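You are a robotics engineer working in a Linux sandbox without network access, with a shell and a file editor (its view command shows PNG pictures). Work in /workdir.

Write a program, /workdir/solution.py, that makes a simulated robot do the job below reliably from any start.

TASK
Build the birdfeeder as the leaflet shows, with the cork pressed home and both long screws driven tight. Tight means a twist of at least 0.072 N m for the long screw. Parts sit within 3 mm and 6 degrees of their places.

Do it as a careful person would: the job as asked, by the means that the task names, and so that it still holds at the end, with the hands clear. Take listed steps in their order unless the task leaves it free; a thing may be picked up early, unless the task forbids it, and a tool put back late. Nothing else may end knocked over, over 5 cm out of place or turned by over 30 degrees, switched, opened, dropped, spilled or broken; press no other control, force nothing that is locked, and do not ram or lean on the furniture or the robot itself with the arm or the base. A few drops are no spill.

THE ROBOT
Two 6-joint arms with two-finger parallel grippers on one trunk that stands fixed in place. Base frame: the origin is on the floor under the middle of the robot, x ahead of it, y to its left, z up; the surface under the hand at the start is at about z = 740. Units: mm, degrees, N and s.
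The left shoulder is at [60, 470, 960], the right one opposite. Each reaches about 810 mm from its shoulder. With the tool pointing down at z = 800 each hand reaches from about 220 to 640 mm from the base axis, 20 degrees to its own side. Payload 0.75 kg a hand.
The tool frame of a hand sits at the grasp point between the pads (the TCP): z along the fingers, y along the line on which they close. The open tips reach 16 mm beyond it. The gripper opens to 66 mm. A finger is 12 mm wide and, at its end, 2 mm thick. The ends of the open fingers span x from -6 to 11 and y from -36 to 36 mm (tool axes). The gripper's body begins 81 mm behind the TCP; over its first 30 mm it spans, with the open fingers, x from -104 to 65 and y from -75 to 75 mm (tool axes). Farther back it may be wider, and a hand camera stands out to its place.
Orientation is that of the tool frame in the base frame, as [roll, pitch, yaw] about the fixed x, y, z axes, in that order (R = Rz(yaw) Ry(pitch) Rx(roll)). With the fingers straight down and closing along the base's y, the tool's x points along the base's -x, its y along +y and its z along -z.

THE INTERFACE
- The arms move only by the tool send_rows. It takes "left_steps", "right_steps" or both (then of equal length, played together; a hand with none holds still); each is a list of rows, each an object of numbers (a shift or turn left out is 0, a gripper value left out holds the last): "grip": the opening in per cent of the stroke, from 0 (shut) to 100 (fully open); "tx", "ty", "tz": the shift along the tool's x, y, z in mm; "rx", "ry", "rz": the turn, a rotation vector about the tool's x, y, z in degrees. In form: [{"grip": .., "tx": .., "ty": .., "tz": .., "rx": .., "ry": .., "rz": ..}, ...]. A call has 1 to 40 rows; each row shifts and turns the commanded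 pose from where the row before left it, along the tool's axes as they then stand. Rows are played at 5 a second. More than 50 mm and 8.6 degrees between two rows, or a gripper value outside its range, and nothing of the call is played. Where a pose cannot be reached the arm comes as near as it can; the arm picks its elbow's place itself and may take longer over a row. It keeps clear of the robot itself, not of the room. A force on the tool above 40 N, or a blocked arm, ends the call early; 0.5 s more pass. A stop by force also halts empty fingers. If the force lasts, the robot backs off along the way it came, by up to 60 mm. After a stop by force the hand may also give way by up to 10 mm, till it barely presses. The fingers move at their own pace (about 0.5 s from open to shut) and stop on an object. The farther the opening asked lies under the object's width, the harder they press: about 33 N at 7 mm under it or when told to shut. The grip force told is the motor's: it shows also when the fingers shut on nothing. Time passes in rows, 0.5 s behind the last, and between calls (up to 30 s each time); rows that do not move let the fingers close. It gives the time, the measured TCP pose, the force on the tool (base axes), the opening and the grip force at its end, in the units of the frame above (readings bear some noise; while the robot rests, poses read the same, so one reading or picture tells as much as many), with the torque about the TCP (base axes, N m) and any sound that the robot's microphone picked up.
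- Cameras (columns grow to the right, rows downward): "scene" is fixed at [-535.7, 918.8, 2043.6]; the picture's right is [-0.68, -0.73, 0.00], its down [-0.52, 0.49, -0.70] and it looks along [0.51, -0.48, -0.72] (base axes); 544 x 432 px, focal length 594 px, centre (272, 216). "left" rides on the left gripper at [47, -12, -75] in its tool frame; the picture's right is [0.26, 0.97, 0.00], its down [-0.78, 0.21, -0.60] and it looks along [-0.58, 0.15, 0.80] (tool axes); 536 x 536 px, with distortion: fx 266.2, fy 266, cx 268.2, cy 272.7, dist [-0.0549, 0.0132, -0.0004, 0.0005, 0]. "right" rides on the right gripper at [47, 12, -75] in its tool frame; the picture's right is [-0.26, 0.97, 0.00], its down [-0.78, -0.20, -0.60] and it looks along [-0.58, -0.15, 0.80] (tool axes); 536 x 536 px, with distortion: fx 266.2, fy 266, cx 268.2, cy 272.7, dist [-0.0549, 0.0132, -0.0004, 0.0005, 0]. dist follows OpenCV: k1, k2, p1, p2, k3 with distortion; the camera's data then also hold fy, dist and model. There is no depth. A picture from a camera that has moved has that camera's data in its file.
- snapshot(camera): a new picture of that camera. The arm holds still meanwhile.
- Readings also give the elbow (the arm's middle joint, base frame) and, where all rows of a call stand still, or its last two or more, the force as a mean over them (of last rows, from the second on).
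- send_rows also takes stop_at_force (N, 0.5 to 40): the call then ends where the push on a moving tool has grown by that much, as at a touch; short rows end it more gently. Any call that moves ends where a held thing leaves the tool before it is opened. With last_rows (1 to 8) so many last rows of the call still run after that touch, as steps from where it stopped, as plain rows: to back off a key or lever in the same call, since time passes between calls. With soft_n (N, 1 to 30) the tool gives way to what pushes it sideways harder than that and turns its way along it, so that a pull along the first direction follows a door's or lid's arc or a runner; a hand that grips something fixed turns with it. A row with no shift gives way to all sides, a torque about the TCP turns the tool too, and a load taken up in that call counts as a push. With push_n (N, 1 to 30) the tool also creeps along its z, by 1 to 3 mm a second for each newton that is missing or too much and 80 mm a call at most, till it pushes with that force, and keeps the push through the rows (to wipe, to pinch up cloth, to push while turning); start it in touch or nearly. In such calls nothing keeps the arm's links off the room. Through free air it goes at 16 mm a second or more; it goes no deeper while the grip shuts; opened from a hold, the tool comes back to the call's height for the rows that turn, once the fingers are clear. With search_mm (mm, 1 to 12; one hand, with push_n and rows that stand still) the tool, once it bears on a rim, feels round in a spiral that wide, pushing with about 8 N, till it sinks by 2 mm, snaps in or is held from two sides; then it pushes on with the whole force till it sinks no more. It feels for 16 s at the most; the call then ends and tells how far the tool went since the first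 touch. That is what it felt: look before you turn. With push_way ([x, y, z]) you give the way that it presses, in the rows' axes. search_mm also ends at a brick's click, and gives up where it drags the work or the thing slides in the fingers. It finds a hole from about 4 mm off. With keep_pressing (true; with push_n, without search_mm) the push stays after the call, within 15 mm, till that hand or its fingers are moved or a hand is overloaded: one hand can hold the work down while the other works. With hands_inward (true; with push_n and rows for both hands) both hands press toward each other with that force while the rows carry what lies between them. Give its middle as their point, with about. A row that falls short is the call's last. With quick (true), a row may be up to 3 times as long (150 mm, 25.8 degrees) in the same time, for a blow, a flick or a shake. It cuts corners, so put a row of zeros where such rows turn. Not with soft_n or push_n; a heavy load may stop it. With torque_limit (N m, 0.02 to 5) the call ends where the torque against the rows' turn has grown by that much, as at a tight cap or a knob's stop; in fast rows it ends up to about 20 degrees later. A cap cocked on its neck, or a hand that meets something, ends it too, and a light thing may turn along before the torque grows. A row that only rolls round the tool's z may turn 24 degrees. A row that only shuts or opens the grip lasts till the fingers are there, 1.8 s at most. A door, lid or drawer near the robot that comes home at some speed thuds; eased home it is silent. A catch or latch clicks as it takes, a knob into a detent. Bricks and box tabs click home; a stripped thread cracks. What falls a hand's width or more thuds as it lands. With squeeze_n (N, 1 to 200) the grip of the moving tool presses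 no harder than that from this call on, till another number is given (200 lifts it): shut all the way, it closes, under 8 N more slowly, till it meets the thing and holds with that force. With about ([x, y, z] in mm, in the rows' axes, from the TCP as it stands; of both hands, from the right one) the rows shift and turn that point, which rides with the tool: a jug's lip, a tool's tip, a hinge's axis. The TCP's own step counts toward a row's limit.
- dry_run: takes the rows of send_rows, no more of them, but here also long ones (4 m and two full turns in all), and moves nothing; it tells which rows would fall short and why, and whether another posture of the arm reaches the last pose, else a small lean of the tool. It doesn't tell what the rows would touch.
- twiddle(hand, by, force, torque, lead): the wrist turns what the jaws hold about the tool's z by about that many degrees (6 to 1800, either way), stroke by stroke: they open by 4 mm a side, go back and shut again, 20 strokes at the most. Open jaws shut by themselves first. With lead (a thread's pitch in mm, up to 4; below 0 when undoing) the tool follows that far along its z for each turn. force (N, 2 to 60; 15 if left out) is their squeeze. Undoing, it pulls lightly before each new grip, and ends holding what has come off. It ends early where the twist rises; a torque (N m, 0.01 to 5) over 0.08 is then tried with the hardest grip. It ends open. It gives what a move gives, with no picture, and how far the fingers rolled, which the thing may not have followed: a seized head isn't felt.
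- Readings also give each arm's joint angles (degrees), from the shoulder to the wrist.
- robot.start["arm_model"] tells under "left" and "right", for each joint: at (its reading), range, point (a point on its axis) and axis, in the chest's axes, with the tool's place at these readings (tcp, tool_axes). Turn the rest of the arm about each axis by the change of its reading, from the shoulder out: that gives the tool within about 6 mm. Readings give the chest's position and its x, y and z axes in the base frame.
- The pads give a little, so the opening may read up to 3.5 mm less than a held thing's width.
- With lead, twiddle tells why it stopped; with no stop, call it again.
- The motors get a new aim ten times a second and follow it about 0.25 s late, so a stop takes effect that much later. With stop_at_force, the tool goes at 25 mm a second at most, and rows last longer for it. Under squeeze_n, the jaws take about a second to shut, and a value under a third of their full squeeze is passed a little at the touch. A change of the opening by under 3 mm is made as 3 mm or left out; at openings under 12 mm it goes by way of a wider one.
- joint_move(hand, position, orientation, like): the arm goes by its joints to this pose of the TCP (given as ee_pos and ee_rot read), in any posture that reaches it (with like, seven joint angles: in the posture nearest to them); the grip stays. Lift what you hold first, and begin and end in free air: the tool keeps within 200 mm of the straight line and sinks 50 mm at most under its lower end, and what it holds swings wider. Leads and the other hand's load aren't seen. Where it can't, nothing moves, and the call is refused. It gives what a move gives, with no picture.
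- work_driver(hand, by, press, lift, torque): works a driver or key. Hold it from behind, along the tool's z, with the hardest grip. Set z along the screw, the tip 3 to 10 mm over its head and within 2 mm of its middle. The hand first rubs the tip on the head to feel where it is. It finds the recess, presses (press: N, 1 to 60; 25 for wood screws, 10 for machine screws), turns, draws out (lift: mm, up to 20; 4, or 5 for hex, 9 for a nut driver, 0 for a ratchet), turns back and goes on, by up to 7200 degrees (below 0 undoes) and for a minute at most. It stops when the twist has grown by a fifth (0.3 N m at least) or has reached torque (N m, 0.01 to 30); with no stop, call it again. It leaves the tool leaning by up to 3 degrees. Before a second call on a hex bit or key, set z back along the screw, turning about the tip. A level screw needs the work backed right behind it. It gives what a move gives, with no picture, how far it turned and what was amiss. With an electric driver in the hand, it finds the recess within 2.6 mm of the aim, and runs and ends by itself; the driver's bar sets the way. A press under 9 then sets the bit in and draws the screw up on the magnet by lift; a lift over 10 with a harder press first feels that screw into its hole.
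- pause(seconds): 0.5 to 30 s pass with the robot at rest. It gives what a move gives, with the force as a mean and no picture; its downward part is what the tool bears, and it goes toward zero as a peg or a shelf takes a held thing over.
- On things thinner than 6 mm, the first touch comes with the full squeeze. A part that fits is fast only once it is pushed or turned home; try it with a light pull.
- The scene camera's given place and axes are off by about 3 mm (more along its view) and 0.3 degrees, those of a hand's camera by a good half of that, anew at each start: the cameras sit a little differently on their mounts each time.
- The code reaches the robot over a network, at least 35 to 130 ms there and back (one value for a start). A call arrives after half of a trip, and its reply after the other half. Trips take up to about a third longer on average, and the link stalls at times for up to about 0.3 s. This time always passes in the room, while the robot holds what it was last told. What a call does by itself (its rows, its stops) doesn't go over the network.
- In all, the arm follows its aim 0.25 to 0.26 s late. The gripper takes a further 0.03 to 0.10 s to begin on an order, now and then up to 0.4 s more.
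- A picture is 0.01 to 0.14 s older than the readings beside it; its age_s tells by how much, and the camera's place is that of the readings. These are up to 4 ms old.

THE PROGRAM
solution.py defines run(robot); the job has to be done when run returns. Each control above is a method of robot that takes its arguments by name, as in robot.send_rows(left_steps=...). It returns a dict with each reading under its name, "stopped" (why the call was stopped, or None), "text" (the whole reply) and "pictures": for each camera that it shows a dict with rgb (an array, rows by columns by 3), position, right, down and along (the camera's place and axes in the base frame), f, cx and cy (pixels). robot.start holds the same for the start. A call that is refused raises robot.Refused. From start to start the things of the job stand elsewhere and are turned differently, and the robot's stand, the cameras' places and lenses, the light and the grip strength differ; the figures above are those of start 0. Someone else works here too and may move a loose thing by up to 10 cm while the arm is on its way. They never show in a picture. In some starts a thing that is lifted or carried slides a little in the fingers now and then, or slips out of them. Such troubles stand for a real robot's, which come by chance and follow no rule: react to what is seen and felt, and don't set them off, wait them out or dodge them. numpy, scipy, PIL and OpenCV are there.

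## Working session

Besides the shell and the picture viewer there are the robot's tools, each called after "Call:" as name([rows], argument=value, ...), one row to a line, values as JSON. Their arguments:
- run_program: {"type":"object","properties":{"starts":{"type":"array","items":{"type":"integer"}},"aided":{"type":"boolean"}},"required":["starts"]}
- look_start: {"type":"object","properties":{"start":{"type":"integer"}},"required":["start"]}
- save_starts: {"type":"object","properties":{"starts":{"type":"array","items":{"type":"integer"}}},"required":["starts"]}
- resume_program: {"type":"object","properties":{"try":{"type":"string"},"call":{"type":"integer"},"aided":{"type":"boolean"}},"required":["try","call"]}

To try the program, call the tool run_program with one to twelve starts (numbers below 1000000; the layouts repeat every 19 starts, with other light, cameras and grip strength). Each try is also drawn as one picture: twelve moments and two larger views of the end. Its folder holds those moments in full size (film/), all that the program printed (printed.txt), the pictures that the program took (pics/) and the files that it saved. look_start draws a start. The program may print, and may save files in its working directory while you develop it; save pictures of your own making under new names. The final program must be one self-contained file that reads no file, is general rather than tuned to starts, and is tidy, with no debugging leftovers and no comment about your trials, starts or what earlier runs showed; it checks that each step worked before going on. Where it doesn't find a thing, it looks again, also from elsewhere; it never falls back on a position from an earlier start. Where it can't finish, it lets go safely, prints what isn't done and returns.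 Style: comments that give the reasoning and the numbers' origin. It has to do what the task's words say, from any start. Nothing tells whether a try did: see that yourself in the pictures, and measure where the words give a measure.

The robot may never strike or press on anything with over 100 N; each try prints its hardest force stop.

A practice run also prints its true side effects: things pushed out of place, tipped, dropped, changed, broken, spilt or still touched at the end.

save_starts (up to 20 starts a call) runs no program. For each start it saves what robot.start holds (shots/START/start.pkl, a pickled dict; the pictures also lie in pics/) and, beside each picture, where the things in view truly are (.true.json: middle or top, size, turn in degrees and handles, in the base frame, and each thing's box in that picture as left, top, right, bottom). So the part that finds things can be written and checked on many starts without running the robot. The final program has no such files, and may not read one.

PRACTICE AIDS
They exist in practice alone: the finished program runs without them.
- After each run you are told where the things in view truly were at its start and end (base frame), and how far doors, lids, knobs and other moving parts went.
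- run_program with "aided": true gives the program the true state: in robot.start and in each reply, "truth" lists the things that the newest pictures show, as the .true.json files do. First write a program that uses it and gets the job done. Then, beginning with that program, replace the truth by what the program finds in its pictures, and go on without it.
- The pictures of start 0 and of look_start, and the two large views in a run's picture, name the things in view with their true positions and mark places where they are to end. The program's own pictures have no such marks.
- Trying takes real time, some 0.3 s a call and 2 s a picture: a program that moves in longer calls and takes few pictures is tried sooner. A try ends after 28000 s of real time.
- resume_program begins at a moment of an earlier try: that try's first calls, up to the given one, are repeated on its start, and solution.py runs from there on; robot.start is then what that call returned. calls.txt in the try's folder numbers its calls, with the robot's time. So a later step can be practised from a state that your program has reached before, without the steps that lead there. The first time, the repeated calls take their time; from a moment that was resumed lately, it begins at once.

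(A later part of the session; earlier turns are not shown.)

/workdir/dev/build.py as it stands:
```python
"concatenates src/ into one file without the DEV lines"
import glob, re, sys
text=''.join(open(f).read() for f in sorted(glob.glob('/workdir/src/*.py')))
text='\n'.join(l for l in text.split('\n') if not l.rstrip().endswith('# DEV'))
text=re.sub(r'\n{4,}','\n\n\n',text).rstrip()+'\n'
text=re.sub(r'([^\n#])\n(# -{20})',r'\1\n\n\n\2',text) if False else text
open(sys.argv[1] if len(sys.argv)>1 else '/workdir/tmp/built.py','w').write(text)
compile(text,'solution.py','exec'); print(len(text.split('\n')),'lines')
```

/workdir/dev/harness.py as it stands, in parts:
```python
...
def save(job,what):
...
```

```bash
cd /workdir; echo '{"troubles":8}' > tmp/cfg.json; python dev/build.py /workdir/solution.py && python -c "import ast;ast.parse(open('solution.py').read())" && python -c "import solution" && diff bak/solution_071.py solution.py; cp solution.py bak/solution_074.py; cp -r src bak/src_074
```

```text
2902 lines
400a401,402
> # From above, a feeder with its roof on shows little else.
> ROOFED = Kind('feeder', ROOF.shape, 'green', 0.3, rests=SEATS[ROOF])
488a491,494
>     def fallen(self):
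>         """Lost, and last known to be in the air: nothing rests higher than a perch in its rack, at 16 mm."""
>         return self.lost and self.parent is None and self.T[2, 3] > TABLE + 20
> 
1193c1199,1200
<         """The things that are in no hand, but for those named and what rests in them."""
---
>         """The things that are in no hand, but for those named and what rests in them. One that did not show
>         in a picture may well still be in its place."""
1195c1202
<                               if not thing.missing() and not {*thing.carriers()} & {*without, *self.hands}]
---
>                               if not thing.fallen() and not {*thing.carriers()} & {*without, *self.hands}]
1661c1668,1672
<         for T in self.find(thing.kind, 1 + false, low, high):
---
>         roofed = any(roof.parent is thing for roof in self.bench.of(ROOF))
>         for T in self.find(ROOFED if roofed else thing.kind, 1 + false, low, high):
>             if thing is self.base:
>                 # It looks the same turned round, but the parts in it go with it.
>                 T = flat(*T[:2, 3], TABLE, yaw_of(last) + wrap(yaw_of(T) - yaw_of(last), 180))
2256a2268,2270
>         if not seen and thing is self.base:
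>             # Its large parts hide and shade it, but they show as well where it is.
>             seen = any(self.bench.measure(views, part) for part in self.bench.of(GABLE) + self.bench.of(ROOF) if part.seat is not None)
```

Call:
run_program(starts=[248,249,250,251,252,253])

```text
start 248: the program ran to its end; ended at 1233 s after 517 calls; force stops 0; side effects: none; picture: runs/074_start248/film.png
truly, at the start (base frame, mm): feeder base middle [467.0, 62.0, 754.0], turned 90.0 degrees; seed wedge middle [246.0, 108.0, 756.0], turned -82.0 degrees; feeder gable middle [495.0, 433.0, 790.0], turned -121.0 degrees; clear pane middle [460.0, 265.0, 782.0], turned -90.0 degrees; feeder perch middle [261.0, 302.0, 746.0], turned -89.0 degrees; feeder gable middle [364.0, 489.0, 790.0], turned -107.0 degrees; clear pane middle [520.0, 265.0, 782.0], turned -90.0 degrees; feeder perch middle [390.0, 337.0, 746.0], turned -88.0 degrees; green feeder roof middle [312.0, -206.0, 761.0], turned -90.0 degrees; feeder hanger middle [444.0, -233.0, 771.0], turned -96.0 degrees; filler cork middle [489.0, -102.0, 752.0], turned 147.0 degrees; long screw middle [530.0, -160.0, 812.0], turned -90.0 degrees; long screw middle [530.0, -210.0, 812.0], turned -90.0 degrees; electric cross screwdriver middle [529.0, -333.0, 899.0], turned -90.0 degrees; way bar (green end pushed in: it drives in; red: o middle [524.0, -333.0, 848.0], slid to 5.0 (shut -5.0, open 5.0)
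truly, at the end (base frame, mm): feeder base middle [343.0, -161.0, 754.0], turned 89.0 degrees; seed wedge middle [344.0, -160.0, 772.0], turned 89.0 degrees; feeder gable middle [345.0, -85.0, 806.0], turned -91.0 degrees; feeder perch middle [249.0, -158.0, 756.0], turned -91.0 degrees; feeder gable middle [341.0, -235.0, 806.0], turned 89.0 degrees; clear pane middle [307.0, -159.0, 812.0], turned -91.0 degrees; feeder perch middle [437.0, -162.0, 756.0], turned -91.0 degrees; green feeder roof middle [343.0, -160.0, 853.0], turned -92.0 degrees; feeder hanger middle [343.0, -160.0, 905.0], turned -92.0 degrees; filler cork middle [343.0, -160.0, 874.0], turned 115.0 degrees; long screw middle [342.0, -236.0, 815.0], turned -133.0 degrees; long screw middle [345.0, -86.0, 815.0], turned -155.0 degrees; cross screwdriver middle [530.0, -416.0, 841.0], turned -90.0 degrees; electric cross screwdriver middle [532.0, -331.0, 899.0], turned -90.0 degrees; way bar (green end pushed in: it drives in; red: o middle [526.0, -331.0, 849.0], slid to 5.0 (shut -5.0, open 5.0); electric cross screwdriver shaft middle [530.0, -332.0, 795.0], turned to -4601.3 degrees (shut 0.0, open 360.0)
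truly, parts that move: way bar (green end pushed in: it drives in; red: o slides from -5 (shut) to 5 (open) mm: 5 at the start, 5 to 5 on the way, 5 at the end; electric cross screwdriver shaft turns from 0 (shut) to 360 (open) degrees: 0 at the start, -4601.3 to 0 on the way, -4601.3 at the end
The birdfeeder is built.

start 249: the program ran to its end; ended at 1460 s after 584 calls; force stops 0; side effects: none; picture: runs/074_start249/film.png
truly, at the start (base frame, mm): feeder base middle [532.0, 33.0, 754.0], turned -82.0 degrees; seed wedge middle [254.0, -25.0, 756.0], turned -67.0 degrees; feeder gable middle [478.0, 474.0, 790.0], turned -70.0 degrees; clear pane middle [460.0, 265.0, 782.0], turned -90.0 degrees; feeder perch middle [246.0, 269.0, 746.0], turned -81.0 degrees; feeder gable middle [337.0, 467.0, 790.0], turned -120.0 degrees; clear pane middle [520.0, 265.0, 782.0], turned -90.0 degrees; feeder perch middle [349.0, 290.0, 756.0], turned -90.0 degrees; green feeder roof middle [308.0, -235.0, 761.0], turned -86.0 degrees; feeder hanger middle [467.0, -261.0, 771.0], turned -95.0 degrees; filler cork middle [592.0, -157.0, 752.0], turned -120.0 degrees; long screw middle [530.0, -160.0, 812.0], turned -90.0 degrees; long screw middle [530.0, -210.0, 812.0], turned -90.0 degrees; electric cross screwdriver middle [529.0, -333.0, 899.0], turned -90.0 degrees; cross screwdriver middle [530.0, -416.0, 841.0], turned -90.0 degrees
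truly, at the end (base frame, mm): feeder base middle [341.0, -159.0, 754.0], turned -90.0 degrees; seed wedge middle [341.0, -159.0, 772.0], turned -90.0 degrees; feeder gable middle [341.0, -84.0, 806.0], turned -90.0 degrees; feeder perch middle [246.0, -158.0, 756.0], turned -90.0 degrees; feeder gable middle [341.0, -234.0, 806.0], turned 90.0 degrees; clear pane middle [305.0, -158.0, 812.0], turned -90.0 degrees; feeder perch middle [435.0, -159.0, 756.0], turned -90.0 degrees; green feeder roof middle [341.0, -158.0, 853.0], turned -90.0 degrees; feeder hanger middle [341.0, -159.0, 905.0], turned 90.0 degrees; filler cork middle [341.0, -158.0, 874.0], turned -61.0 degrees; long screw middle [341.0, -84.0, 815.0], turned -124.0 degrees; long screw middle [340.0, -234.0, 815.0], turned -129.0 degrees; cross screwdriver middle [530.0, -416.0, 841.0], turned -90.0 degrees; electric cross screwdriver middle [533.0, -332.0, 899.0], turned -91.0 degrees; electric cross screwdriver shaft middle [530.0, -333.0, 795.0], turned to -4752.1 degrees (shut 0.0, open 360.0)
truly, parts that move: electric cross screwdriver shaft turns from 0 (shut) to 360 (open) degrees: 0 at the start, -4752.1 to 0 on the way, -4752.1 at the end; way bar (green end pushed in: it drives in; red: o slides from -5 (shut) to 5 (open) mm: 5 at the start, 5 to 5 on the way, 5 at the end
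the wedge: the right arm was stopped: stopped in row 8 (right hand): the held thing left the tool; the commanded pose is now the measured one
The birdfeeder is built.

start 250: the program ran to its end; ended at 1415 s after 589 calls; force stops 0; side effects: none; picture: runs/074_start250/film.png
truly, at the start (base frame, mm): feeder base middle [498.0, -21.0, 754.0], turned -175.0 degrees; seed wedge middle [408.0, 261.0, 756.0], turned -102.0 degrees; feeder gable middle [512.0, 352.0, 790.0], turned -63.0 degrees; clear pane middle [460.0, 215.0, 782.0], turned -90.0 degrees; feeder perch middle [239.0, 136.0, 746.0], turned -105.0 degrees; feeder gable middle [392.0, 377.0, 790.0], turned -83.0 degrees; clear pane middle [520.0, 215.0, 782.0], turned -90.0 degrees; feeder perch middle [349.0, 240.0, 756.0], turned -90.0 degrees; green feeder roof middle [367.0, -282.0, 761.0], turned -108.0 degrees; feeder hanger middle [671.0, -225.0, 771.0], turned -89.0 degrees; filler cork middle [258.0, -112.0, 752.0], turned -75.0 degrees; long screw middle [530.0, -210.0, 812.0], turned -90.0 degrees; long screw middle [530.0, -260.0, 812.0], turned -90.0 degrees; electric cross screwdriver middle [529.0, -383.0, 899.0], turned -90.0 degrees; way bar (green end pushed in: it drives in; red: o middle [524.0, -383.0, 848.0], slid to 5.0 (shut -5.0, open 5.0); cross screwdriver middle [530.0, -466.0, 841.0], turned -90.0 degrees
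truly, at the end (base frame, mm): feeder base middle [331.0, -154.0, 754.0], turned -92.0 degrees; seed wedge middle [331.0, -154.0, 772.0], turned 88.0 degrees; feeder gable middle [334.0, -79.0, 806.0], turned -92.0 degrees; feeder perch middle [237.0, -149.0, 756.0], turned -92.0 degrees; feeder gable middle [328.0, -229.0, 806.0], turned 88.0 degrees; clear pane middle [294.0, -152.0, 812.0], turned -92.0 degrees; feeder perch middle [425.0, -157.0, 756.0], turned -92.0 degrees; green feeder roof middle [331.0, -153.0, 853.0], turned 87.0 degrees; feeder hanger middle [331.0, -153.0, 905.0], turned -93.0 degrees; filler cork middle [331.0, -153.0, 874.0], turned -80.0 degrees; long screw middle [334.0, -79.0, 815.0], turned -134.0 degrees; long screw middle [328.0, -229.0, 815.0], turned -103.0 degrees; electric cross screwdriver middle [527.0, -380.0, 899.0], turned -91.0 degrees; cross screwdriver middle [530.0, -466.0, 841.0], turned -90.0 degrees; way bar (green end pushed in: it drives in; red: o middle [523.0, -381.0, 848.0], slid to 5.0 (shut -5.0, open 5.0); electric cross screwdriver shaft middle [530.0, -382.0, 795.0], turned to -4971.0 degrees (shut 0.0, open 360.0)
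truly, parts that move: way bar (green end pushed in: it drives in; red: o slides from -5 (shut) to 5 (open) mm: 5 at the start, 5 to 5 on the way, 5 at the end; electric cross screwdriver shaft turns from 0 (shut) to 360 (open) degrees: 0 at the start, -4971 to 0 on the way, -4971 at the end
The birdfeeder is built.

start 251: the program ran to its end; ended at 1414 s after 564 calls; force stops 0; side effects: none; picture: runs/074_start251/film.png
truly, at the start (base frame, mm): feeder base middle [511.0, 14.0, 754.0], turned 29.0 degrees; seed wedge middle [309.0, 90.0, 756.0], turned -73.0 degrees; feeder gable middle [456.0, 488.0, 790.0], turned -81.0 degrees; clear pane middle [510.0, 265.0, 782.0], turned -90.0 degrees; feeder perch middle [341.0, 290.0, 756.0], turned -90.0 degrees; feeder gable middle [335.0, 442.0, 790.0], turned -61.0 degrees; clear pane middle [570.0, 265.0, 782.0], turned -90.0 degrees; feeder perch middle [463.0, 290.0, 746.0], turned -88.0 degrees; green feeder roof middle [340.0, -278.0, 761.0], turned -92.0 degrees; feeder hanger middle [465.0, -258.0, 771.0], turned -96.0 degrees; filler cork middle [322.0, -8.0, 752.0], turned -100.0 degrees; long screw middle [580.0, -160.0, 812.0], turned -90.0 degrees; long screw middle [580.0, -210.0, 812.0], turned -90.0 degrees; electric cross screwdriver middle [579.0, -333.0, 899.0], turned -90.0 degrees; way bar (green end pushed in: it drives in; red: o middle [574.0, -333.0, 848.0], slid to 5.0 (shut -5.0, open 5.0)
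truly, at the end (base frame, mm): feeder base middle [327.0, -164.0, 754.0], turned 85.0 degrees; seed wedge middle [327.0, -164.0, 772.0], turned -95.0 degrees; feeder gable middle [333.0, -89.0, 806.0], turned -95.0 degrees; feeder perch middle [233.0, -156.0, 756.0], turned -95.0 degrees; feeder gable middle [321.0, -239.0, 806.0], turned 85.0 degrees; clear pane middle [291.0, -160.0, 812.0], turned -95.0 degrees; feeder perch middle [421.0, -171.0, 756.0], turned -95.0 degrees; green feeder roof middle [327.0, -163.0, 853.0], turned -95.0 degrees; feeder hanger middle [327.0, -164.0, 905.0], turned -95.0 degrees; filler cork middle [327.0, -163.0, 874.0], turned -135.0 degrees; long screw middle [333.0, -90.0, 815.0], turned 17.0 degrees; long screw middle [321.0, -239.0, 815.0], turned -133.0 degrees; cross screwdriver middle [580.0, -416.0, 841.0], turned -90.0 degrees; electric cross screwdriver middle [582.0, -335.0, 899.0], turned -91.0 degrees; way bar (green end pushed in: it drives in; red: o middle [576.0, -334.0, 849.0], slid to 5.0 (shut -5.0, open 5.0); electric cross screwdriver shaft middle [580.0, -333.0, 795.0], turned to -7801.0 degrees (shut 0.0, open 360.0)
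truly, parts that move: way bar (green end pushed in: it drives in; red: o slides from -5 (shut) to 5 (open) mm: 5 at the start, 5 to 5 on the way, 5 at the end; electric cross screwdriver shaft turns from 0 (shut) to 360 (open) degrees: 0 at the start, -7801 to 0 on the way, -7801 at the end
The birdfeeder is built.

start 252: the program ran to its end; ended at 1363 s after 579 calls; force stops 0; side effects: none; picture: runs/074_start252/film.png
truly, at the start (base frame, mm): feeder base middle [443.0, 48.0, 754.0], turned -79.0 degrees; seed wedge middle [255.0, 87.0, 756.0], turned -109.0 degrees; feeder gable middle [473.0, 521.0, 790.0], turned -72.0 degrees; clear pane middle [460.0, 315.0, 782.0], turned -90.0 degrees; feeder perch middle [244.0, 328.0, 746.0], turned -78.0 degrees; feeder gable middle [309.0, 494.0, 790.0], turned -82.0 degrees; clear pane middle [520.0, 315.0, 782.0], turned -90.0 degrees; feeder perch middle [349.0, 340.0, 756.0], turned -90.0 degrees; green feeder roof middle [305.0, -219.0, 761.0], turned -92.0 degrees; feeder hanger middle [428.0, -191.0, 771.0], turned -85.0 degrees; filler cork middle [403.0, 250.0, 752.0], turned -101.0 degrees; long screw middle [530.0, -110.0, 812.0], turned -90.0 degrees; long screw middle [530.0, -160.0, 812.0], turned -90.0 degrees; electric cross screwdriver middle [529.0, -282.0, 899.0], turned -90.0 degrees; way bar (green end pushed in: it drives in; red: o middle [524.0, -282.0, 848.0], slid to 5.0 (shut -5.0, open 5.0); electric cross screwdriver shaft middle [530.0, -282.0, 795.0], turned to 0.0 degrees (shut 0.0, open 360.0)
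truly, at the end (base frame, mm): feeder base middle [338.0, -163.0, 754.0], turned -90.0 degrees; seed wedge middle [338.0, -163.0, 772.0], turned -90.0 degrees; feeder gable middle [338.0, -88.0, 806.0], turned -90.0 degrees; feeder perch middle [244.0, -162.0, 756.0], turned -90.0 degrees; feeder gable middle [338.0, -238.0, 806.0], turned 90.0 degrees; clear pane middle [303.0, -162.0, 812.0], turned -90.0 degrees; feeder perch middle [433.0, -163.0, 756.0], turned -90.0 degrees; green feeder roof middle [338.0, -163.0, 853.0], turned -90.0 degrees; feeder hanger middle [338.0, -163.0, 905.0], turned -90.0 degrees; filler cork middle [338.0, -163.0, 874.0], turned -101.0 degrees; long screw middle [339.0, -88.0, 815.0], turned -154.0 degrees; long screw middle [338.0, -238.0, 815.0], turned -129.0 degrees; cross screwdriver middle [530.0, -366.0, 841.0], turned -90.0 degrees; electric cross screwdriver middle [529.0, -280.0, 899.0], turned -90.0 degrees; way bar (green end pushed in: it drives in; red: o middle [524.0, -281.0, 848.0], slid to 5.0 (shut -5.0, open 5.0); electric cross screwdriver shaft middle [529.0, -282.0, 795.0], turned to -4750.7 degrees (shut 0.0, open 360.0)
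truly, parts that move: way bar (green end pushed in: it drives in; red: o slides from -5 (shut) to 5 (open) mm: 5 at the start, 5 to 5 on the way, 5 at the end; electric cross screwdriver shaft turns from 0 (shut) to 360 (open) degrees: 0 at the start, -4750.7 to 0 on the way, -4750.7 at the end
The birdfeeder is built.

start 253: the program ran to its end; ended at 1482 s after 624 calls; force stops 0; side effects: none; picture: runs/074_start253/film.png
truly, at the start (base frame, mm): feeder base middle [438.0, -23.0, 754.0], turned -90.0 degrees; seed wedge middle [247.0, 4.0, 756.0], turned -106.0 degrees; feeder gable middle [499.0, 350.0, 790.0], turned -83.0 degrees; clear pane middle [460.0, 215.0, 782.0], turned -90.0 degrees; feeder perch middle [394.0, 224.0, 746.0], turned -95.0 degrees; feeder gable middle [273.0, 407.0, 790.0], turned -118.0 degrees; clear pane middle [520.0, 215.0, 782.0], turned -90.0 degrees; feeder perch middle [349.0, 240.0, 756.0], turned -90.0 degrees; green feeder roof middle [333.0, -361.0, 761.0], turned -113.0 degrees; feeder hanger middle [708.0, -209.0, 771.0], turned 23.0 degrees; filler cork middle [390.0, -194.0, 752.0], turned 177.0 degrees; long screw middle [530.0, -210.0, 812.0], turned -90.0 degrees; long screw middle [530.0, -260.0, 812.0], turned -90.0 degrees; leaflet middle [675.0, 122.0, 873.0], turned -86.0 degrees
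truly, at the end (base frame, mm): feeder base middle [342.0, -166.0, 754.0], turned -92.0 degrees; seed wedge middle [342.0, -165.0, 772.0], turned 88.0 degrees; feeder gable middle [345.0, -90.0, 806.0], turned -92.0 degrees; feeder perch middle [248.0, -161.0, 756.0], turned -92.0 degrees; feeder gable middle [339.0, -240.0, 806.0], turned 88.0 degrees; clear pane middle [306.0, -164.0, 812.0], turned -92.0 degrees; feeder perch middle [436.0, -168.0, 756.0], turned -92.0 degrees; green feeder roof middle [343.0, -165.0, 853.0], turned -92.0 degrees; feeder hanger middle [343.0, -165.0, 905.0], turned 88.0 degrees; filler cork middle [343.0, -165.0, 874.0], turned 174.0 degrees; long screw middle [339.0, -241.0, 815.0], turned 2.0 degrees; long screw middle [345.0, -91.0, 815.0], turned -163.0 degrees; electric cross screwdriver middle [533.0, -385.0, 899.0], turned -91.0 degrees; cross screwdriver middle [530.0, -466.0, 841.0], turned -90.0 degrees; way bar (green end pushed in: it drives in; red: o middle [526.0, -384.0, 849.0], slid to 5.0 (shut -5.0, open 5.0); electric cross screwdriver shaft middle [530.0, -383.0, 795.0], turned to -25490.9 degrees (shut 0.0, open 360.0)
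truly, parts that move: way bar (green end pushed in: it drives in; red: o slides from -5 (shut) to 5 (open) mm: 5 at the start, 5 to 5 on the way, 5 at the end; electric cross screwdriver shaft turns from 0 (shut) to 360 (open) degrees: 0 at the start, -25490.9 to 0 on the way, -25490.9 at the end
The birdfeeder is built.
```

```bash
cd /workdir; cmp solution.py bak/solution_074.py && echo same; cat runs/074_start253/printed.txt
```

```text
same
The birdfeeder is built.
```

View /workdir/runs/074_start253/film.png

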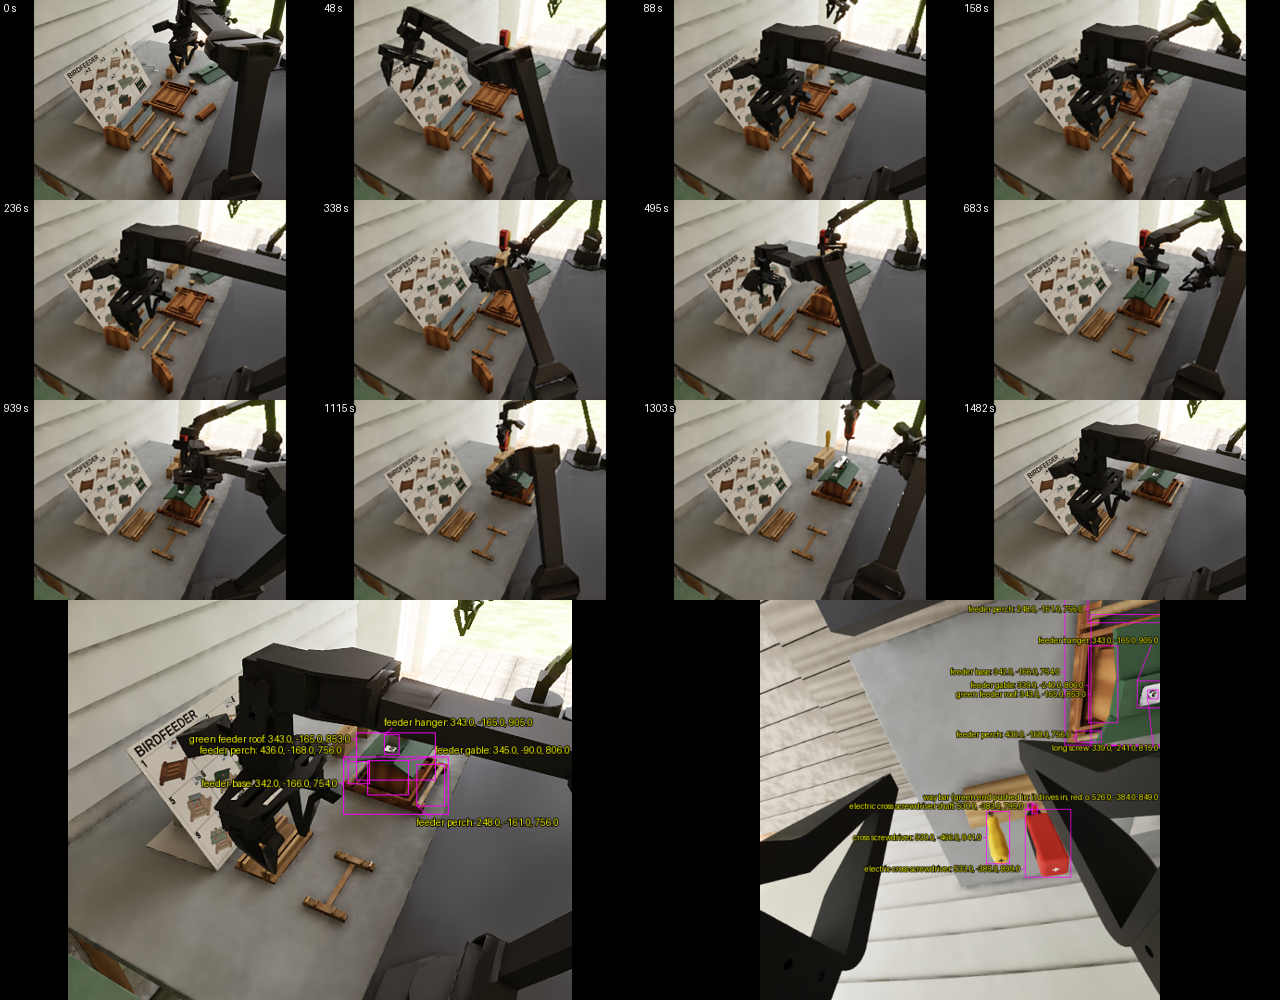

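Call:
run_program(starts=[254,255,256,257,258,259])

```text
start 254: the program ran to its end; ended at 1255 s after 510 calls; force stops 0; side effects: none; picture: runs/075_start254/film.png
truly, at the start (base frame, mm): feeder base middle [487.0, 21.0, 754.0], turned -146.0 degrees; seed wedge middle [263.0, 14.0, 756.0], turned -86.0 degrees; feeder gable middle [554.0, 413.0, 790.0], turned -104.0 degrees; clear pane middle [460.0, 265.0, 782.0], turned -90.0 degrees; feeder perch middle [258.0, 306.0, 746.0], turned -93.0 degrees; feeder gable middle [449.0, 487.0, 790.0], turned -106.0 degrees; clear pane middle [520.0, 265.0, 782.0], turned -90.0 degrees; feeder perch middle [414.0, 294.0, 746.0], turned -87.0 degrees; green feeder roof middle [340.0, -299.0, 761.0], turned -89.0 degrees; feeder hanger middle [463.0, -308.0, 771.0], turned -93.0 degrees; filler cork middle [631.0, -182.0, 752.0], turned -16.0 degrees; long screw middle [530.0, -160.0, 812.0], turned -90.0 degrees; long screw middle [530.0, -210.0, 812.0], turned -90.0 degrees; electric cross screwdriver middle [529.0, -333.0, 899.0], turned -90.0 degrees; way bar (green end pushed in: it drives in; red: o middle [524.0, -333.0, 848.0], slid to 5.0 (shut -5.0, open 5.0); electric cross screwdriver shaft middle [530.0, -333.0, 795.0], turned to 0.0 degrees (shut 0.0, open 360.0)
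truly, at the end (base frame, mm): feeder base middle [343.0, -155.0, 754.0], turned -90.0 degrees; feeder gable middle [343.0, -80.0, 806.0], turned -90.0 degrees; feeder perch middle [249.0, -154.0, 756.0], turned -90.0 degrees; feeder gable middle [342.0, -230.0, 806.0], turned 90.0 degrees; feeder perch middle [437.0, -155.0, 756.0], turned 90.0 degrees; green feeder roof middle [343.0, -154.0, 853.0], turned -90.0 degrees; feeder hanger middle [344.0, -154.0, 905.0], turned -90.0 degrees; filler cork middle [343.0, -154.0, 874.0], turned 14.0 degrees; long screw middle [343.0, -230.0, 815.0], turned -131.0 degrees; long screw middle [343.0, -80.0, 815.0], turned -110.0 degrees; cross screwdriver middle [530.0, -416.0, 841.0], turned -90.0 degrees; electric cross screwdriver middle [528.0, -331.0, 899.0], turned -90.0 degrees; electric cross screwdriver shaft middle [530.0, -332.0, 795.0], turned to -4652.3 degrees (shut 0.0, open 360.0)
truly, parts that move: way bar (green end pushed in: it drives in; red: o slides from -5 (shut) to 5 (open) mm: 5 at the start, 5 to 5 on the way, 5 at the end; electric cross screwdriver shaft turns from 0 (shut) to 360 (open) degrees: 0 at the start, -4652.3 to 0 on the way, -4652.3 at the end
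The birdfeeder is built.

start 255: the program ran to its end; ended at 1389 s after 589 calls; force stops 0; side effects: none; picture: runs/075_start255/film.png
truly, at the start (base frame, mm): feeder base middle [548.0, 91.0, 754.0], turned -87.0 degrees; seed wedge middle [275.0, 27.0, 756.0], turned -173.0 degrees; feeder gable middle [616.0, 467.0, 790.0], turned -72.0 degrees; clear pane middle [460.0, 315.0, 782.0], turned -90.0 degrees; feeder perch middle [271.0, 221.0, 746.0], turned -68.0 degrees; feeder gable middle [387.0, 509.0, 790.0], turned -127.0 degrees; clear pane middle [520.0, 315.0, 782.0], turned -90.0 degrees; feeder perch middle [383.0, 309.0, 746.0], turned -100.0 degrees; green feeder roof middle [345.0, -216.0, 761.0], turned -86.0 degrees; feeder hanger middle [528.0, -61.0, 771.0], turned 6.0 degrees; filler cork middle [384.0, -5.0, 752.0], turned -96.0 degrees; long screw middle [530.0, -110.0, 812.0], turned -90.0 degrees; long screw middle [530.0, -160.0, 812.0], turned -90.0 degrees; electric cross screwdriver middle [529.0, -283.0, 899.0], turned -90.0 degrees; way bar (green end pushed in: it drives in; red: o middle [524.0, -283.0, 848.0], slid to 5.0 (shut -5.0, open 5.0); electric cross screwdriver shaft middle [530.0, -283.0, 795.0], turned to 0.0 degrees (shut 0.0, open 360.0)
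truly, at the end (base frame, mm): feeder base middle [335.0, -153.0, 754.0], turned -98.0 degrees; seed wedge middle [335.0, -153.0, 772.0], turned -98.0 degrees; feeder gable middle [346.0, -79.0, 806.0], turned -98.0 degrees; feeder perch middle [428.0, -165.0, 756.0], turned -98.0 degrees; feeder gable middle [325.0, -227.0, 806.0], turned 82.0 degrees; clear pane middle [300.0, -148.0, 812.0], turned -98.0 degrees; feeder perch middle [242.0, -140.0, 756.0], turned -98.0 degrees; green feeder roof middle [336.0, -153.0, 853.0], turned -98.0 degrees; feeder hanger middle [335.0, -153.0, 905.0], turned 82.0 degrees; filler cork middle [336.0, -153.0, 874.0], turned -105.0 degrees; long screw middle [325.0, -228.0, 815.0], turned 123.0 degrees; long screw middle [345.0, -79.0, 815.0], turned -169.0 degrees; cross screwdriver middle [530.0, -366.0, 841.0], turned -90.0 degrees; electric cross screwdriver middle [527.0, -281.0, 899.0], turned -89.0 degrees; way bar (green end pushed in: it drives in; red: o middle [524.0, -282.0, 848.0], slid to 5.0 (shut -5.0, open 5.0); electric cross screwdriver shaft middle [530.0, -282.0, 795.0], turned to -4726.3 degrees (shut 0.0, open 360.0)
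truly, parts that move: way bar (green end pushed in: it drives in; red: o slides from -5 (shut) to 5 (open) mm: 5 at the start, 5 to 5 on the way, 5 at the end; electric cross screwdriver shaft turns from 0 (shut) to 360 (open) degrees: 0 at the start, -4726.3 to 0 on the way, -4726.3 at the end
the base: the left arm was stopped: stopped in row 8 (left hand): the held thing left the tool; the commanded pose is now the measured one
the base: the left arm was stopped: stopped in row 8 (left hand): the held thing left the tool; the commanded pose is now the measured one
The birdfeeder is built.

start 256: the program ran to its end; ended at 1399 s after 565 calls; force stops 0; side effects: none; picture: runs/075_start256/film.png
truly, at the start (base frame, mm): feeder base middle [366.0, -57.0, 754.0], turned -94.0 degrees; seed wedge middle [198.0, 43.0, 756.0], turned -91.0 degrees; feeder gable middle [414.0, 361.0, 790.0], turned -69.0 degrees; clear pane middle [410.0, 215.0, 782.0], turned -90.0 degrees; feeder perch middle [188.0, 228.0, 746.0], turned -92.0 degrees; feeder gable middle [259.0, 395.0, 790.0], turned -65.0 degrees; clear pane middle [470.0, 215.0, 782.0], turned -90.0 degrees; feeder perch middle [324.0, 230.0, 746.0], turned -92.0 degrees; green feeder roof middle [251.0, -312.0, 761.0], turned -89.0 degrees; feeder hanger middle [408.0, -365.0, 771.0], turned -74.0 degrees; filler cork middle [418.0, -236.0, 752.0], turned -179.0 degrees; long screw middle [480.0, -210.0, 812.0], turned -90.0 degrees; long screw middle [480.0, -260.0, 812.0], turned -90.0 degrees; electric cross screwdriver middle [479.0, -383.0, 899.0], turned -90.0 degrees; cross screwdriver middle [480.0, -466.0, 841.0], turned -90.0 degrees
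truly, at the end (base frame, mm): feeder base middle [346.0, -165.0, 754.0], turned -92.0 degrees; seed wedge middle [346.0, -165.0, 772.0], turned -92.0 degrees; feeder gable middle [349.0, -90.0, 806.0], turned -92.0 degrees; feeder perch middle [252.0, -161.0, 756.0], turned -92.0 degrees; feeder gable middle [344.0, -240.0, 806.0], turned 88.0 degrees; clear pane middle [310.0, -163.0, 812.0], turned -92.0 degrees; feeder perch middle [440.0, -169.0, 756.0], turned 88.0 degrees; green feeder roof middle [346.0, -165.0, 853.0], turned -92.0 degrees; feeder hanger middle [346.0, -165.0, 905.0], turned 88.0 degrees; filler cork middle [346.0, -165.0, 874.0], turned 179.0 degrees; long screw middle [343.0, -240.0, 815.0], turned -130.0 degrees; long screw middle [349.0, -90.0, 815.0], turned -45.0 degrees; electric cross screwdriver middle [479.0, -383.0, 899.0], turned -91.0 degrees; cross screwdriver middle [480.0, -466.0, 841.0], turned -90.0 degrees; way bar (green end pushed in: it drives in; red: o middle [474.0, -383.0, 848.0], slid to 5.0 (shut -5.0, open 5.0); electric cross screwdriver shaft middle [480.0, -383.0, 795.0], turned to -4667.3 degrees (shut 0.0, open 360.0)
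truly, parts that move: way bar (green end pushed in: it drives in; red: o slides from -5 (shut) to 5 (open) mm: 5 at the start, 5 to 5 on the way, 5 at the end; electric cross screwdriver shaft turns from 0 (shut) to 360 (open) degrees: 0 at the start, -4667.3 to 0 on the way, -4667.3 at the end
the perch: the fingers do not get to the perch
the perch: the fingers do not get to the perch
The birdfeeder is built.

start 257: the program ran to its end; ended at 1254 s after 528 calls; force stops 0; side effects: none; picture: runs/075_start257/film.png
truly, at the start (base frame, mm): feeder base middle [477.0, 77.0, 754.0], turned 103.0 degrees; seed wedge middle [285.0, 160.0, 756.0], turned -95.0 degrees; feeder gable middle [541.0, 487.0, 790.0], turned -107.0 degrees; clear pane middle [460.0, 315.0, 782.0], turned -90.0 degrees; feeder perch middle [254.0, 378.0, 746.0], turned -105.0 degrees; feeder gable middle [423.0, 447.0, 790.0], turned -86.0 degrees; clear pane middle [520.0, 315.0, 782.0], turned -90.0 degrees; feeder perch middle [349.0, 340.0, 756.0], turned -90.0 degrees; green feeder roof middle [300.0, -227.0, 761.0], turned -96.0 degrees; feeder hanger middle [461.0, -195.0, 771.0], turned -98.0 degrees; filler cork middle [288.0, -9.0, 752.0], turned -72.0 degrees; long screw middle [530.0, -110.0, 812.0], turned -90.0 degrees; long screw middle [530.0, -160.0, 812.0], turned -90.0 degrees; electric cross screwdriver middle [529.0, -282.0, 899.0], turned -90.0 degrees; cross screwdriver middle [530.0, -366.0, 841.0], turned -90.0 degrees
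truly, at the end (base frame, mm): feeder base middle [341.0, -153.0, 754.0], turned 91.0 degrees; seed wedge middle [340.0, -152.0, 772.0], turned -89.0 degrees; feeder gable middle [341.0, -78.0, 806.0], turned -89.0 degrees; feeder perch middle [247.0, -153.0, 756.0], turned -89.0 degrees; feeder gable middle [342.0, -228.0, 806.0], turned 90.0 degrees; clear pane middle [305.0, -153.0, 812.0], turned -90.0 degrees; feeder perch middle [435.0, -151.0, 756.0], turned -89.0 degrees; green feeder roof middle [341.0, -152.0, 853.0], turned -90.0 degrees; feeder hanger middle [342.0, -152.0, 905.0], turned -90.0 degrees; filler cork middle [341.0, -152.0, 874.0], turned -74.0 degrees; long screw middle [342.0, -228.0, 815.0], turned 170.0 degrees; long screw middle [340.0, -78.0, 815.0], turned -161.0 degrees; cross screwdriver middle [530.0, -366.0, 841.0], turned -90.0 degrees; electric cross screwdriver middle [528.0, -283.0, 899.0], turned -90.0 degrees; way bar (green end pushed in: it drives in; red: o middle [524.0, -283.0, 848.0], slid to 5.0 (shut -5.0, open 5.0); electric cross screwdriver shaft middle [530.0, -283.0, 795.0], turned to -4668.0 degrees (shut 0.0, open 360.0)
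truly, parts that move: way bar (green end pushed in: it drives in; red: o slides from -5 (shut) to 5 (open) mm: 5 at the start, 5 to 5 on the way, 5 at the end; electric cross screwdriver shaft turns from 0 (shut) to 360 (open) degrees: 0 at the start, -4668 to 0 on the way, -4668 at the end
The birdfeeder is built.

start 258: the program ran to its end; ended at 1487 s after 608 calls; force stops 0; side effects: none; picture: runs/075_start258/film.png
truly, at the start (base frame, mm): feeder base middle [470.0, -36.0, 754.0], turned -95.0 degrees; seed wedge middle [270.0, -22.0, 756.0], turned -121.0 degrees; feeder gable middle [457.0, 403.0, 790.0], turned -81.0 degrees; clear pane middle [460.0, 215.0, 782.0], turned -90.0 degrees; feeder perch middle [257.0, 184.0, 746.0], turned -83.0 degrees; feeder gable middle [317.0, 401.0, 790.0], turned -65.0 degrees; clear pane middle [520.0, 215.0, 782.0], turned -90.0 degrees; feeder perch middle [400.0, 238.0, 746.0], turned -87.0 degrees; green feeder roof middle [387.0, -292.0, 761.0], turned -99.0 degrees; feeder hanger middle [637.0, -126.0, 771.0], turned 76.0 degrees; filler cork middle [262.0, -120.0, 752.0], turned -20.0 degrees; long screw middle [530.0, -210.0, 812.0], turned -90.0 degrees; long screw middle [530.0, -260.0, 812.0], turned -90.0 degrees; cross screwdriver middle [530.0, -466.0, 841.0], turned -90.0 degrees
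truly, at the end (base frame, mm): feeder base middle [333.0, -164.0, 754.0], turned -93.0 degrees; seed wedge middle [332.0, -163.0, 772.0], turned 87.0 degrees; feeder gable middle [337.0, -88.0, 806.0], turned -93.0 degrees; feeder perch middle [239.0, -158.0, 756.0], turned -93.0 degrees; feeder gable middle [329.0, -238.0, 806.0], turned 87.0 degrees; clear pane middle [298.0, -161.0, 812.0], turned -93.0 degrees; feeder perch middle [427.0, -167.0, 756.0], turned -93.0 degrees; green feeder roof middle [333.0, -163.0, 853.0], turned -93.0 degrees; feeder hanger middle [334.0, -163.0, 905.0], turned 87.0 degrees; filler cork middle [333.0, -163.0, 874.0], turned -23.0 degrees; long screw middle [329.0, -238.0, 815.0], turned -134.0 degrees; long screw middle [336.0, -89.0, 815.0], turned -96.0 degrees; electric cross screwdriver middle [527.0, -382.0, 899.0], turned -90.0 degrees; cross screwdriver middle [530.0, -466.0, 841.0], turned -90.0 degrees; way bar (green end pushed in: it drives in; red: o middle [523.0, -382.0, 848.0], slid to 5.0 (shut -5.0, open 5.0); electric cross screwdriver shaft middle [530.0, -383.0, 795.0], turned to -4920.2 degrees (shut 0.0, open 360.0)
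truly, parts that move: way bar (green end pushed in: it drives in; red: o slides from -5 (shut) to 5 (open) mm: 5 at the start, 5 to 5 on the way, 5 at the end; electric cross screwdriver shaft turns from 0 (shut) to 360 (open) degrees: 0 at the start, -4920.2 to 0 on the way, -4920.2 at the end
the hanger: the hanger does not lie true
The birdfeeder is built.

start 259: the program ran to its end; ended at 1437 s after 558 calls; force stops 0; side effects: none; picture: runs/075_start259/film.png
truly, at the start (base frame, mm): feeder base middle [390.0, -54.0, 754.0], turned 6.0 degrees; seed wedge middle [208.0, 50.0, 756.0], turned -88.0 degrees; feeder gable middle [468.0, 411.0, 790.0], turned -69.0 degrees; clear pane middle [410.0, 215.0, 782.0], turned -90.0 degrees; feeder perch middle [336.0, 221.0, 746.0], turned -93.0 degrees; feeder gable middle [340.0, 433.0, 790.0], turned -107.0 degrees; clear pane middle [470.0, 215.0, 782.0], turned -90.0 degrees; feeder perch middle [299.0, 240.0, 756.0], turned -90.0 degrees; green feeder roof middle [276.0, -347.0, 761.0], turned -109.0 degrees; feeder hanger middle [641.0, -254.0, 771.0], turned 92.0 degrees; filler cork middle [231.0, -81.0, 752.0], turned -57.0 degrees; long screw middle [480.0, -210.0, 812.0], turned -90.0 degrees; long screw middle [480.0, -260.0, 812.0], turned -90.0 degrees; electric cross screwdriver middle [479.0, -383.0, 899.0], turned -90.0 degrees; way bar (green end pushed in: it drives in; red: o middle [474.0, -383.0, 848.0], slid to 5.0 (shut -5.0, open 5.0); electric cross screwdriver shaft middle [480.0, -383.0, 795.0], turned to 0.0 degrees (shut 0.0, open 360.0)
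truly, at the end (base frame, mm): feeder base middle [341.0, -161.0, 754.0], turned 88.0 degrees; seed wedge middle [341.0, -161.0, 772.0], turned -92.0 degrees; feeder gable middle [344.0, -86.0, 806.0], turned -92.0 degrees; feeder perch middle [246.0, -157.0, 756.0], turned -92.0 degrees; feeder gable middle [338.0, -236.0, 806.0], turned 88.0 degrees; clear pane middle [305.0, -159.0, 812.0], turned -92.0 degrees; feeder perch middle [435.0, -164.0, 756.0], turned -92.0 degrees; green feeder roof middle [341.0, -162.0, 853.0], turned -92.0 degrees; feeder hanger middle [341.0, -162.0, 905.0], turned 88.0 degrees; filler cork middle [341.0, -162.0, 874.0], turned -58.0 degrees; long screw middle [343.0, -86.0, 815.0], turned -124.0 degrees; long screw middle [338.0, -236.0, 815.0], turned -143.0 degrees; electric cross screwdriver middle [478.0, -383.0, 899.0], turned -90.0 degrees; cross screwdriver middle [480.0, -466.0, 841.0], turned -90.0 degrees; way bar (green end pushed in: it drives in; red: o middle [474.0, -383.0, 848.0], slid to 5.0 (shut -5.0, open 5.0); electric cross screwdriver shaft middle [480.0, -383.0, 795.0], turned to -4721.2 degrees (shut 0.0, open 360.0)
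truly, parts that move: way bar (green end pushed in: it drives in; red: o slides from -5 (shut) to 5 (open) mm: 5 at the start, 5 to 5 on the way, 5 at the end; electric cross screwdriver shaft turns from 0 (shut) to 360 (open) degrees: 0 at the start, -4721.2 to 0 on the way, -4721.2 at the end
The birdfeeder is built.
```

```bash
cd /workdir; cat > tmp/pre.py <<'E'
import glob,os,json,numpy as np
from PIL import Image, ImageDraw
runs=sorted(glob.glob('runs/074_*')+glob.glob('runs/075_*'))
S=400
for part in (0,1):
    im=Image.new('RGB',(S*4,S*3))
    for k,r in enumerate(runs[6*part:6*part+6]):
        pics=sorted(glob.glob(r+'/pics/*_left.png')+glob.glob(r+'/pics/*_right.png'))
        def green(p):
            a=np.asarray(Image.open(p).convert('RGB').resize((134,134)),float)+6
            return ((np.log(a[...,0]/a[...,1])<-0.1)&(np.log(a[...,1]/a[...,2])>0.05)).mean()
        n=len(pics); j=next(j for j in range(n//3,n) if pics[j].endswith('right.png') and not pics[j-1].endswith('%03d_left.png'%(int(os.path.basename(pics[j])[:3])-1)) and green(pics[j])>0.12)
        for m,p in enumerate(pics[j-2:j]):
            a=Image.open(p).convert('RGB').resize((S,S)); ImageDraw.Draw(a).text((5,5),r[-3:]+' '+os.path.basename(p),fill='yellow')
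            im.paste(a,(S*((2*k+m)%4),S*((2*k+m)//4)))
    im.save('tmp/pre%d.png'%part)
E
python tmp/pre.py; cmp solution.py bak/solution_074.py && echo same; grep -nE "open\(|import |pickle|DEV|note\(|truth|start [0-9]" solution.py
```

```text
same
9:import contextlib
10:import functools
11:import itertools
12:import math
14:import cv2
15:import numpy as np
16:from scipy.spatial import ConvexHull
17:from scipy.spatial.transform import Rotation
554:    DEVIATIONS = np.r_[0.7, 0.7, 0.7, 2.5, 2.5, 2.5, [0.12] * 6, spread(4, 0.2), spread(1.5, 0.2), WANDER]
560:        belief.enter(self, self.DEVIATIONS)
```

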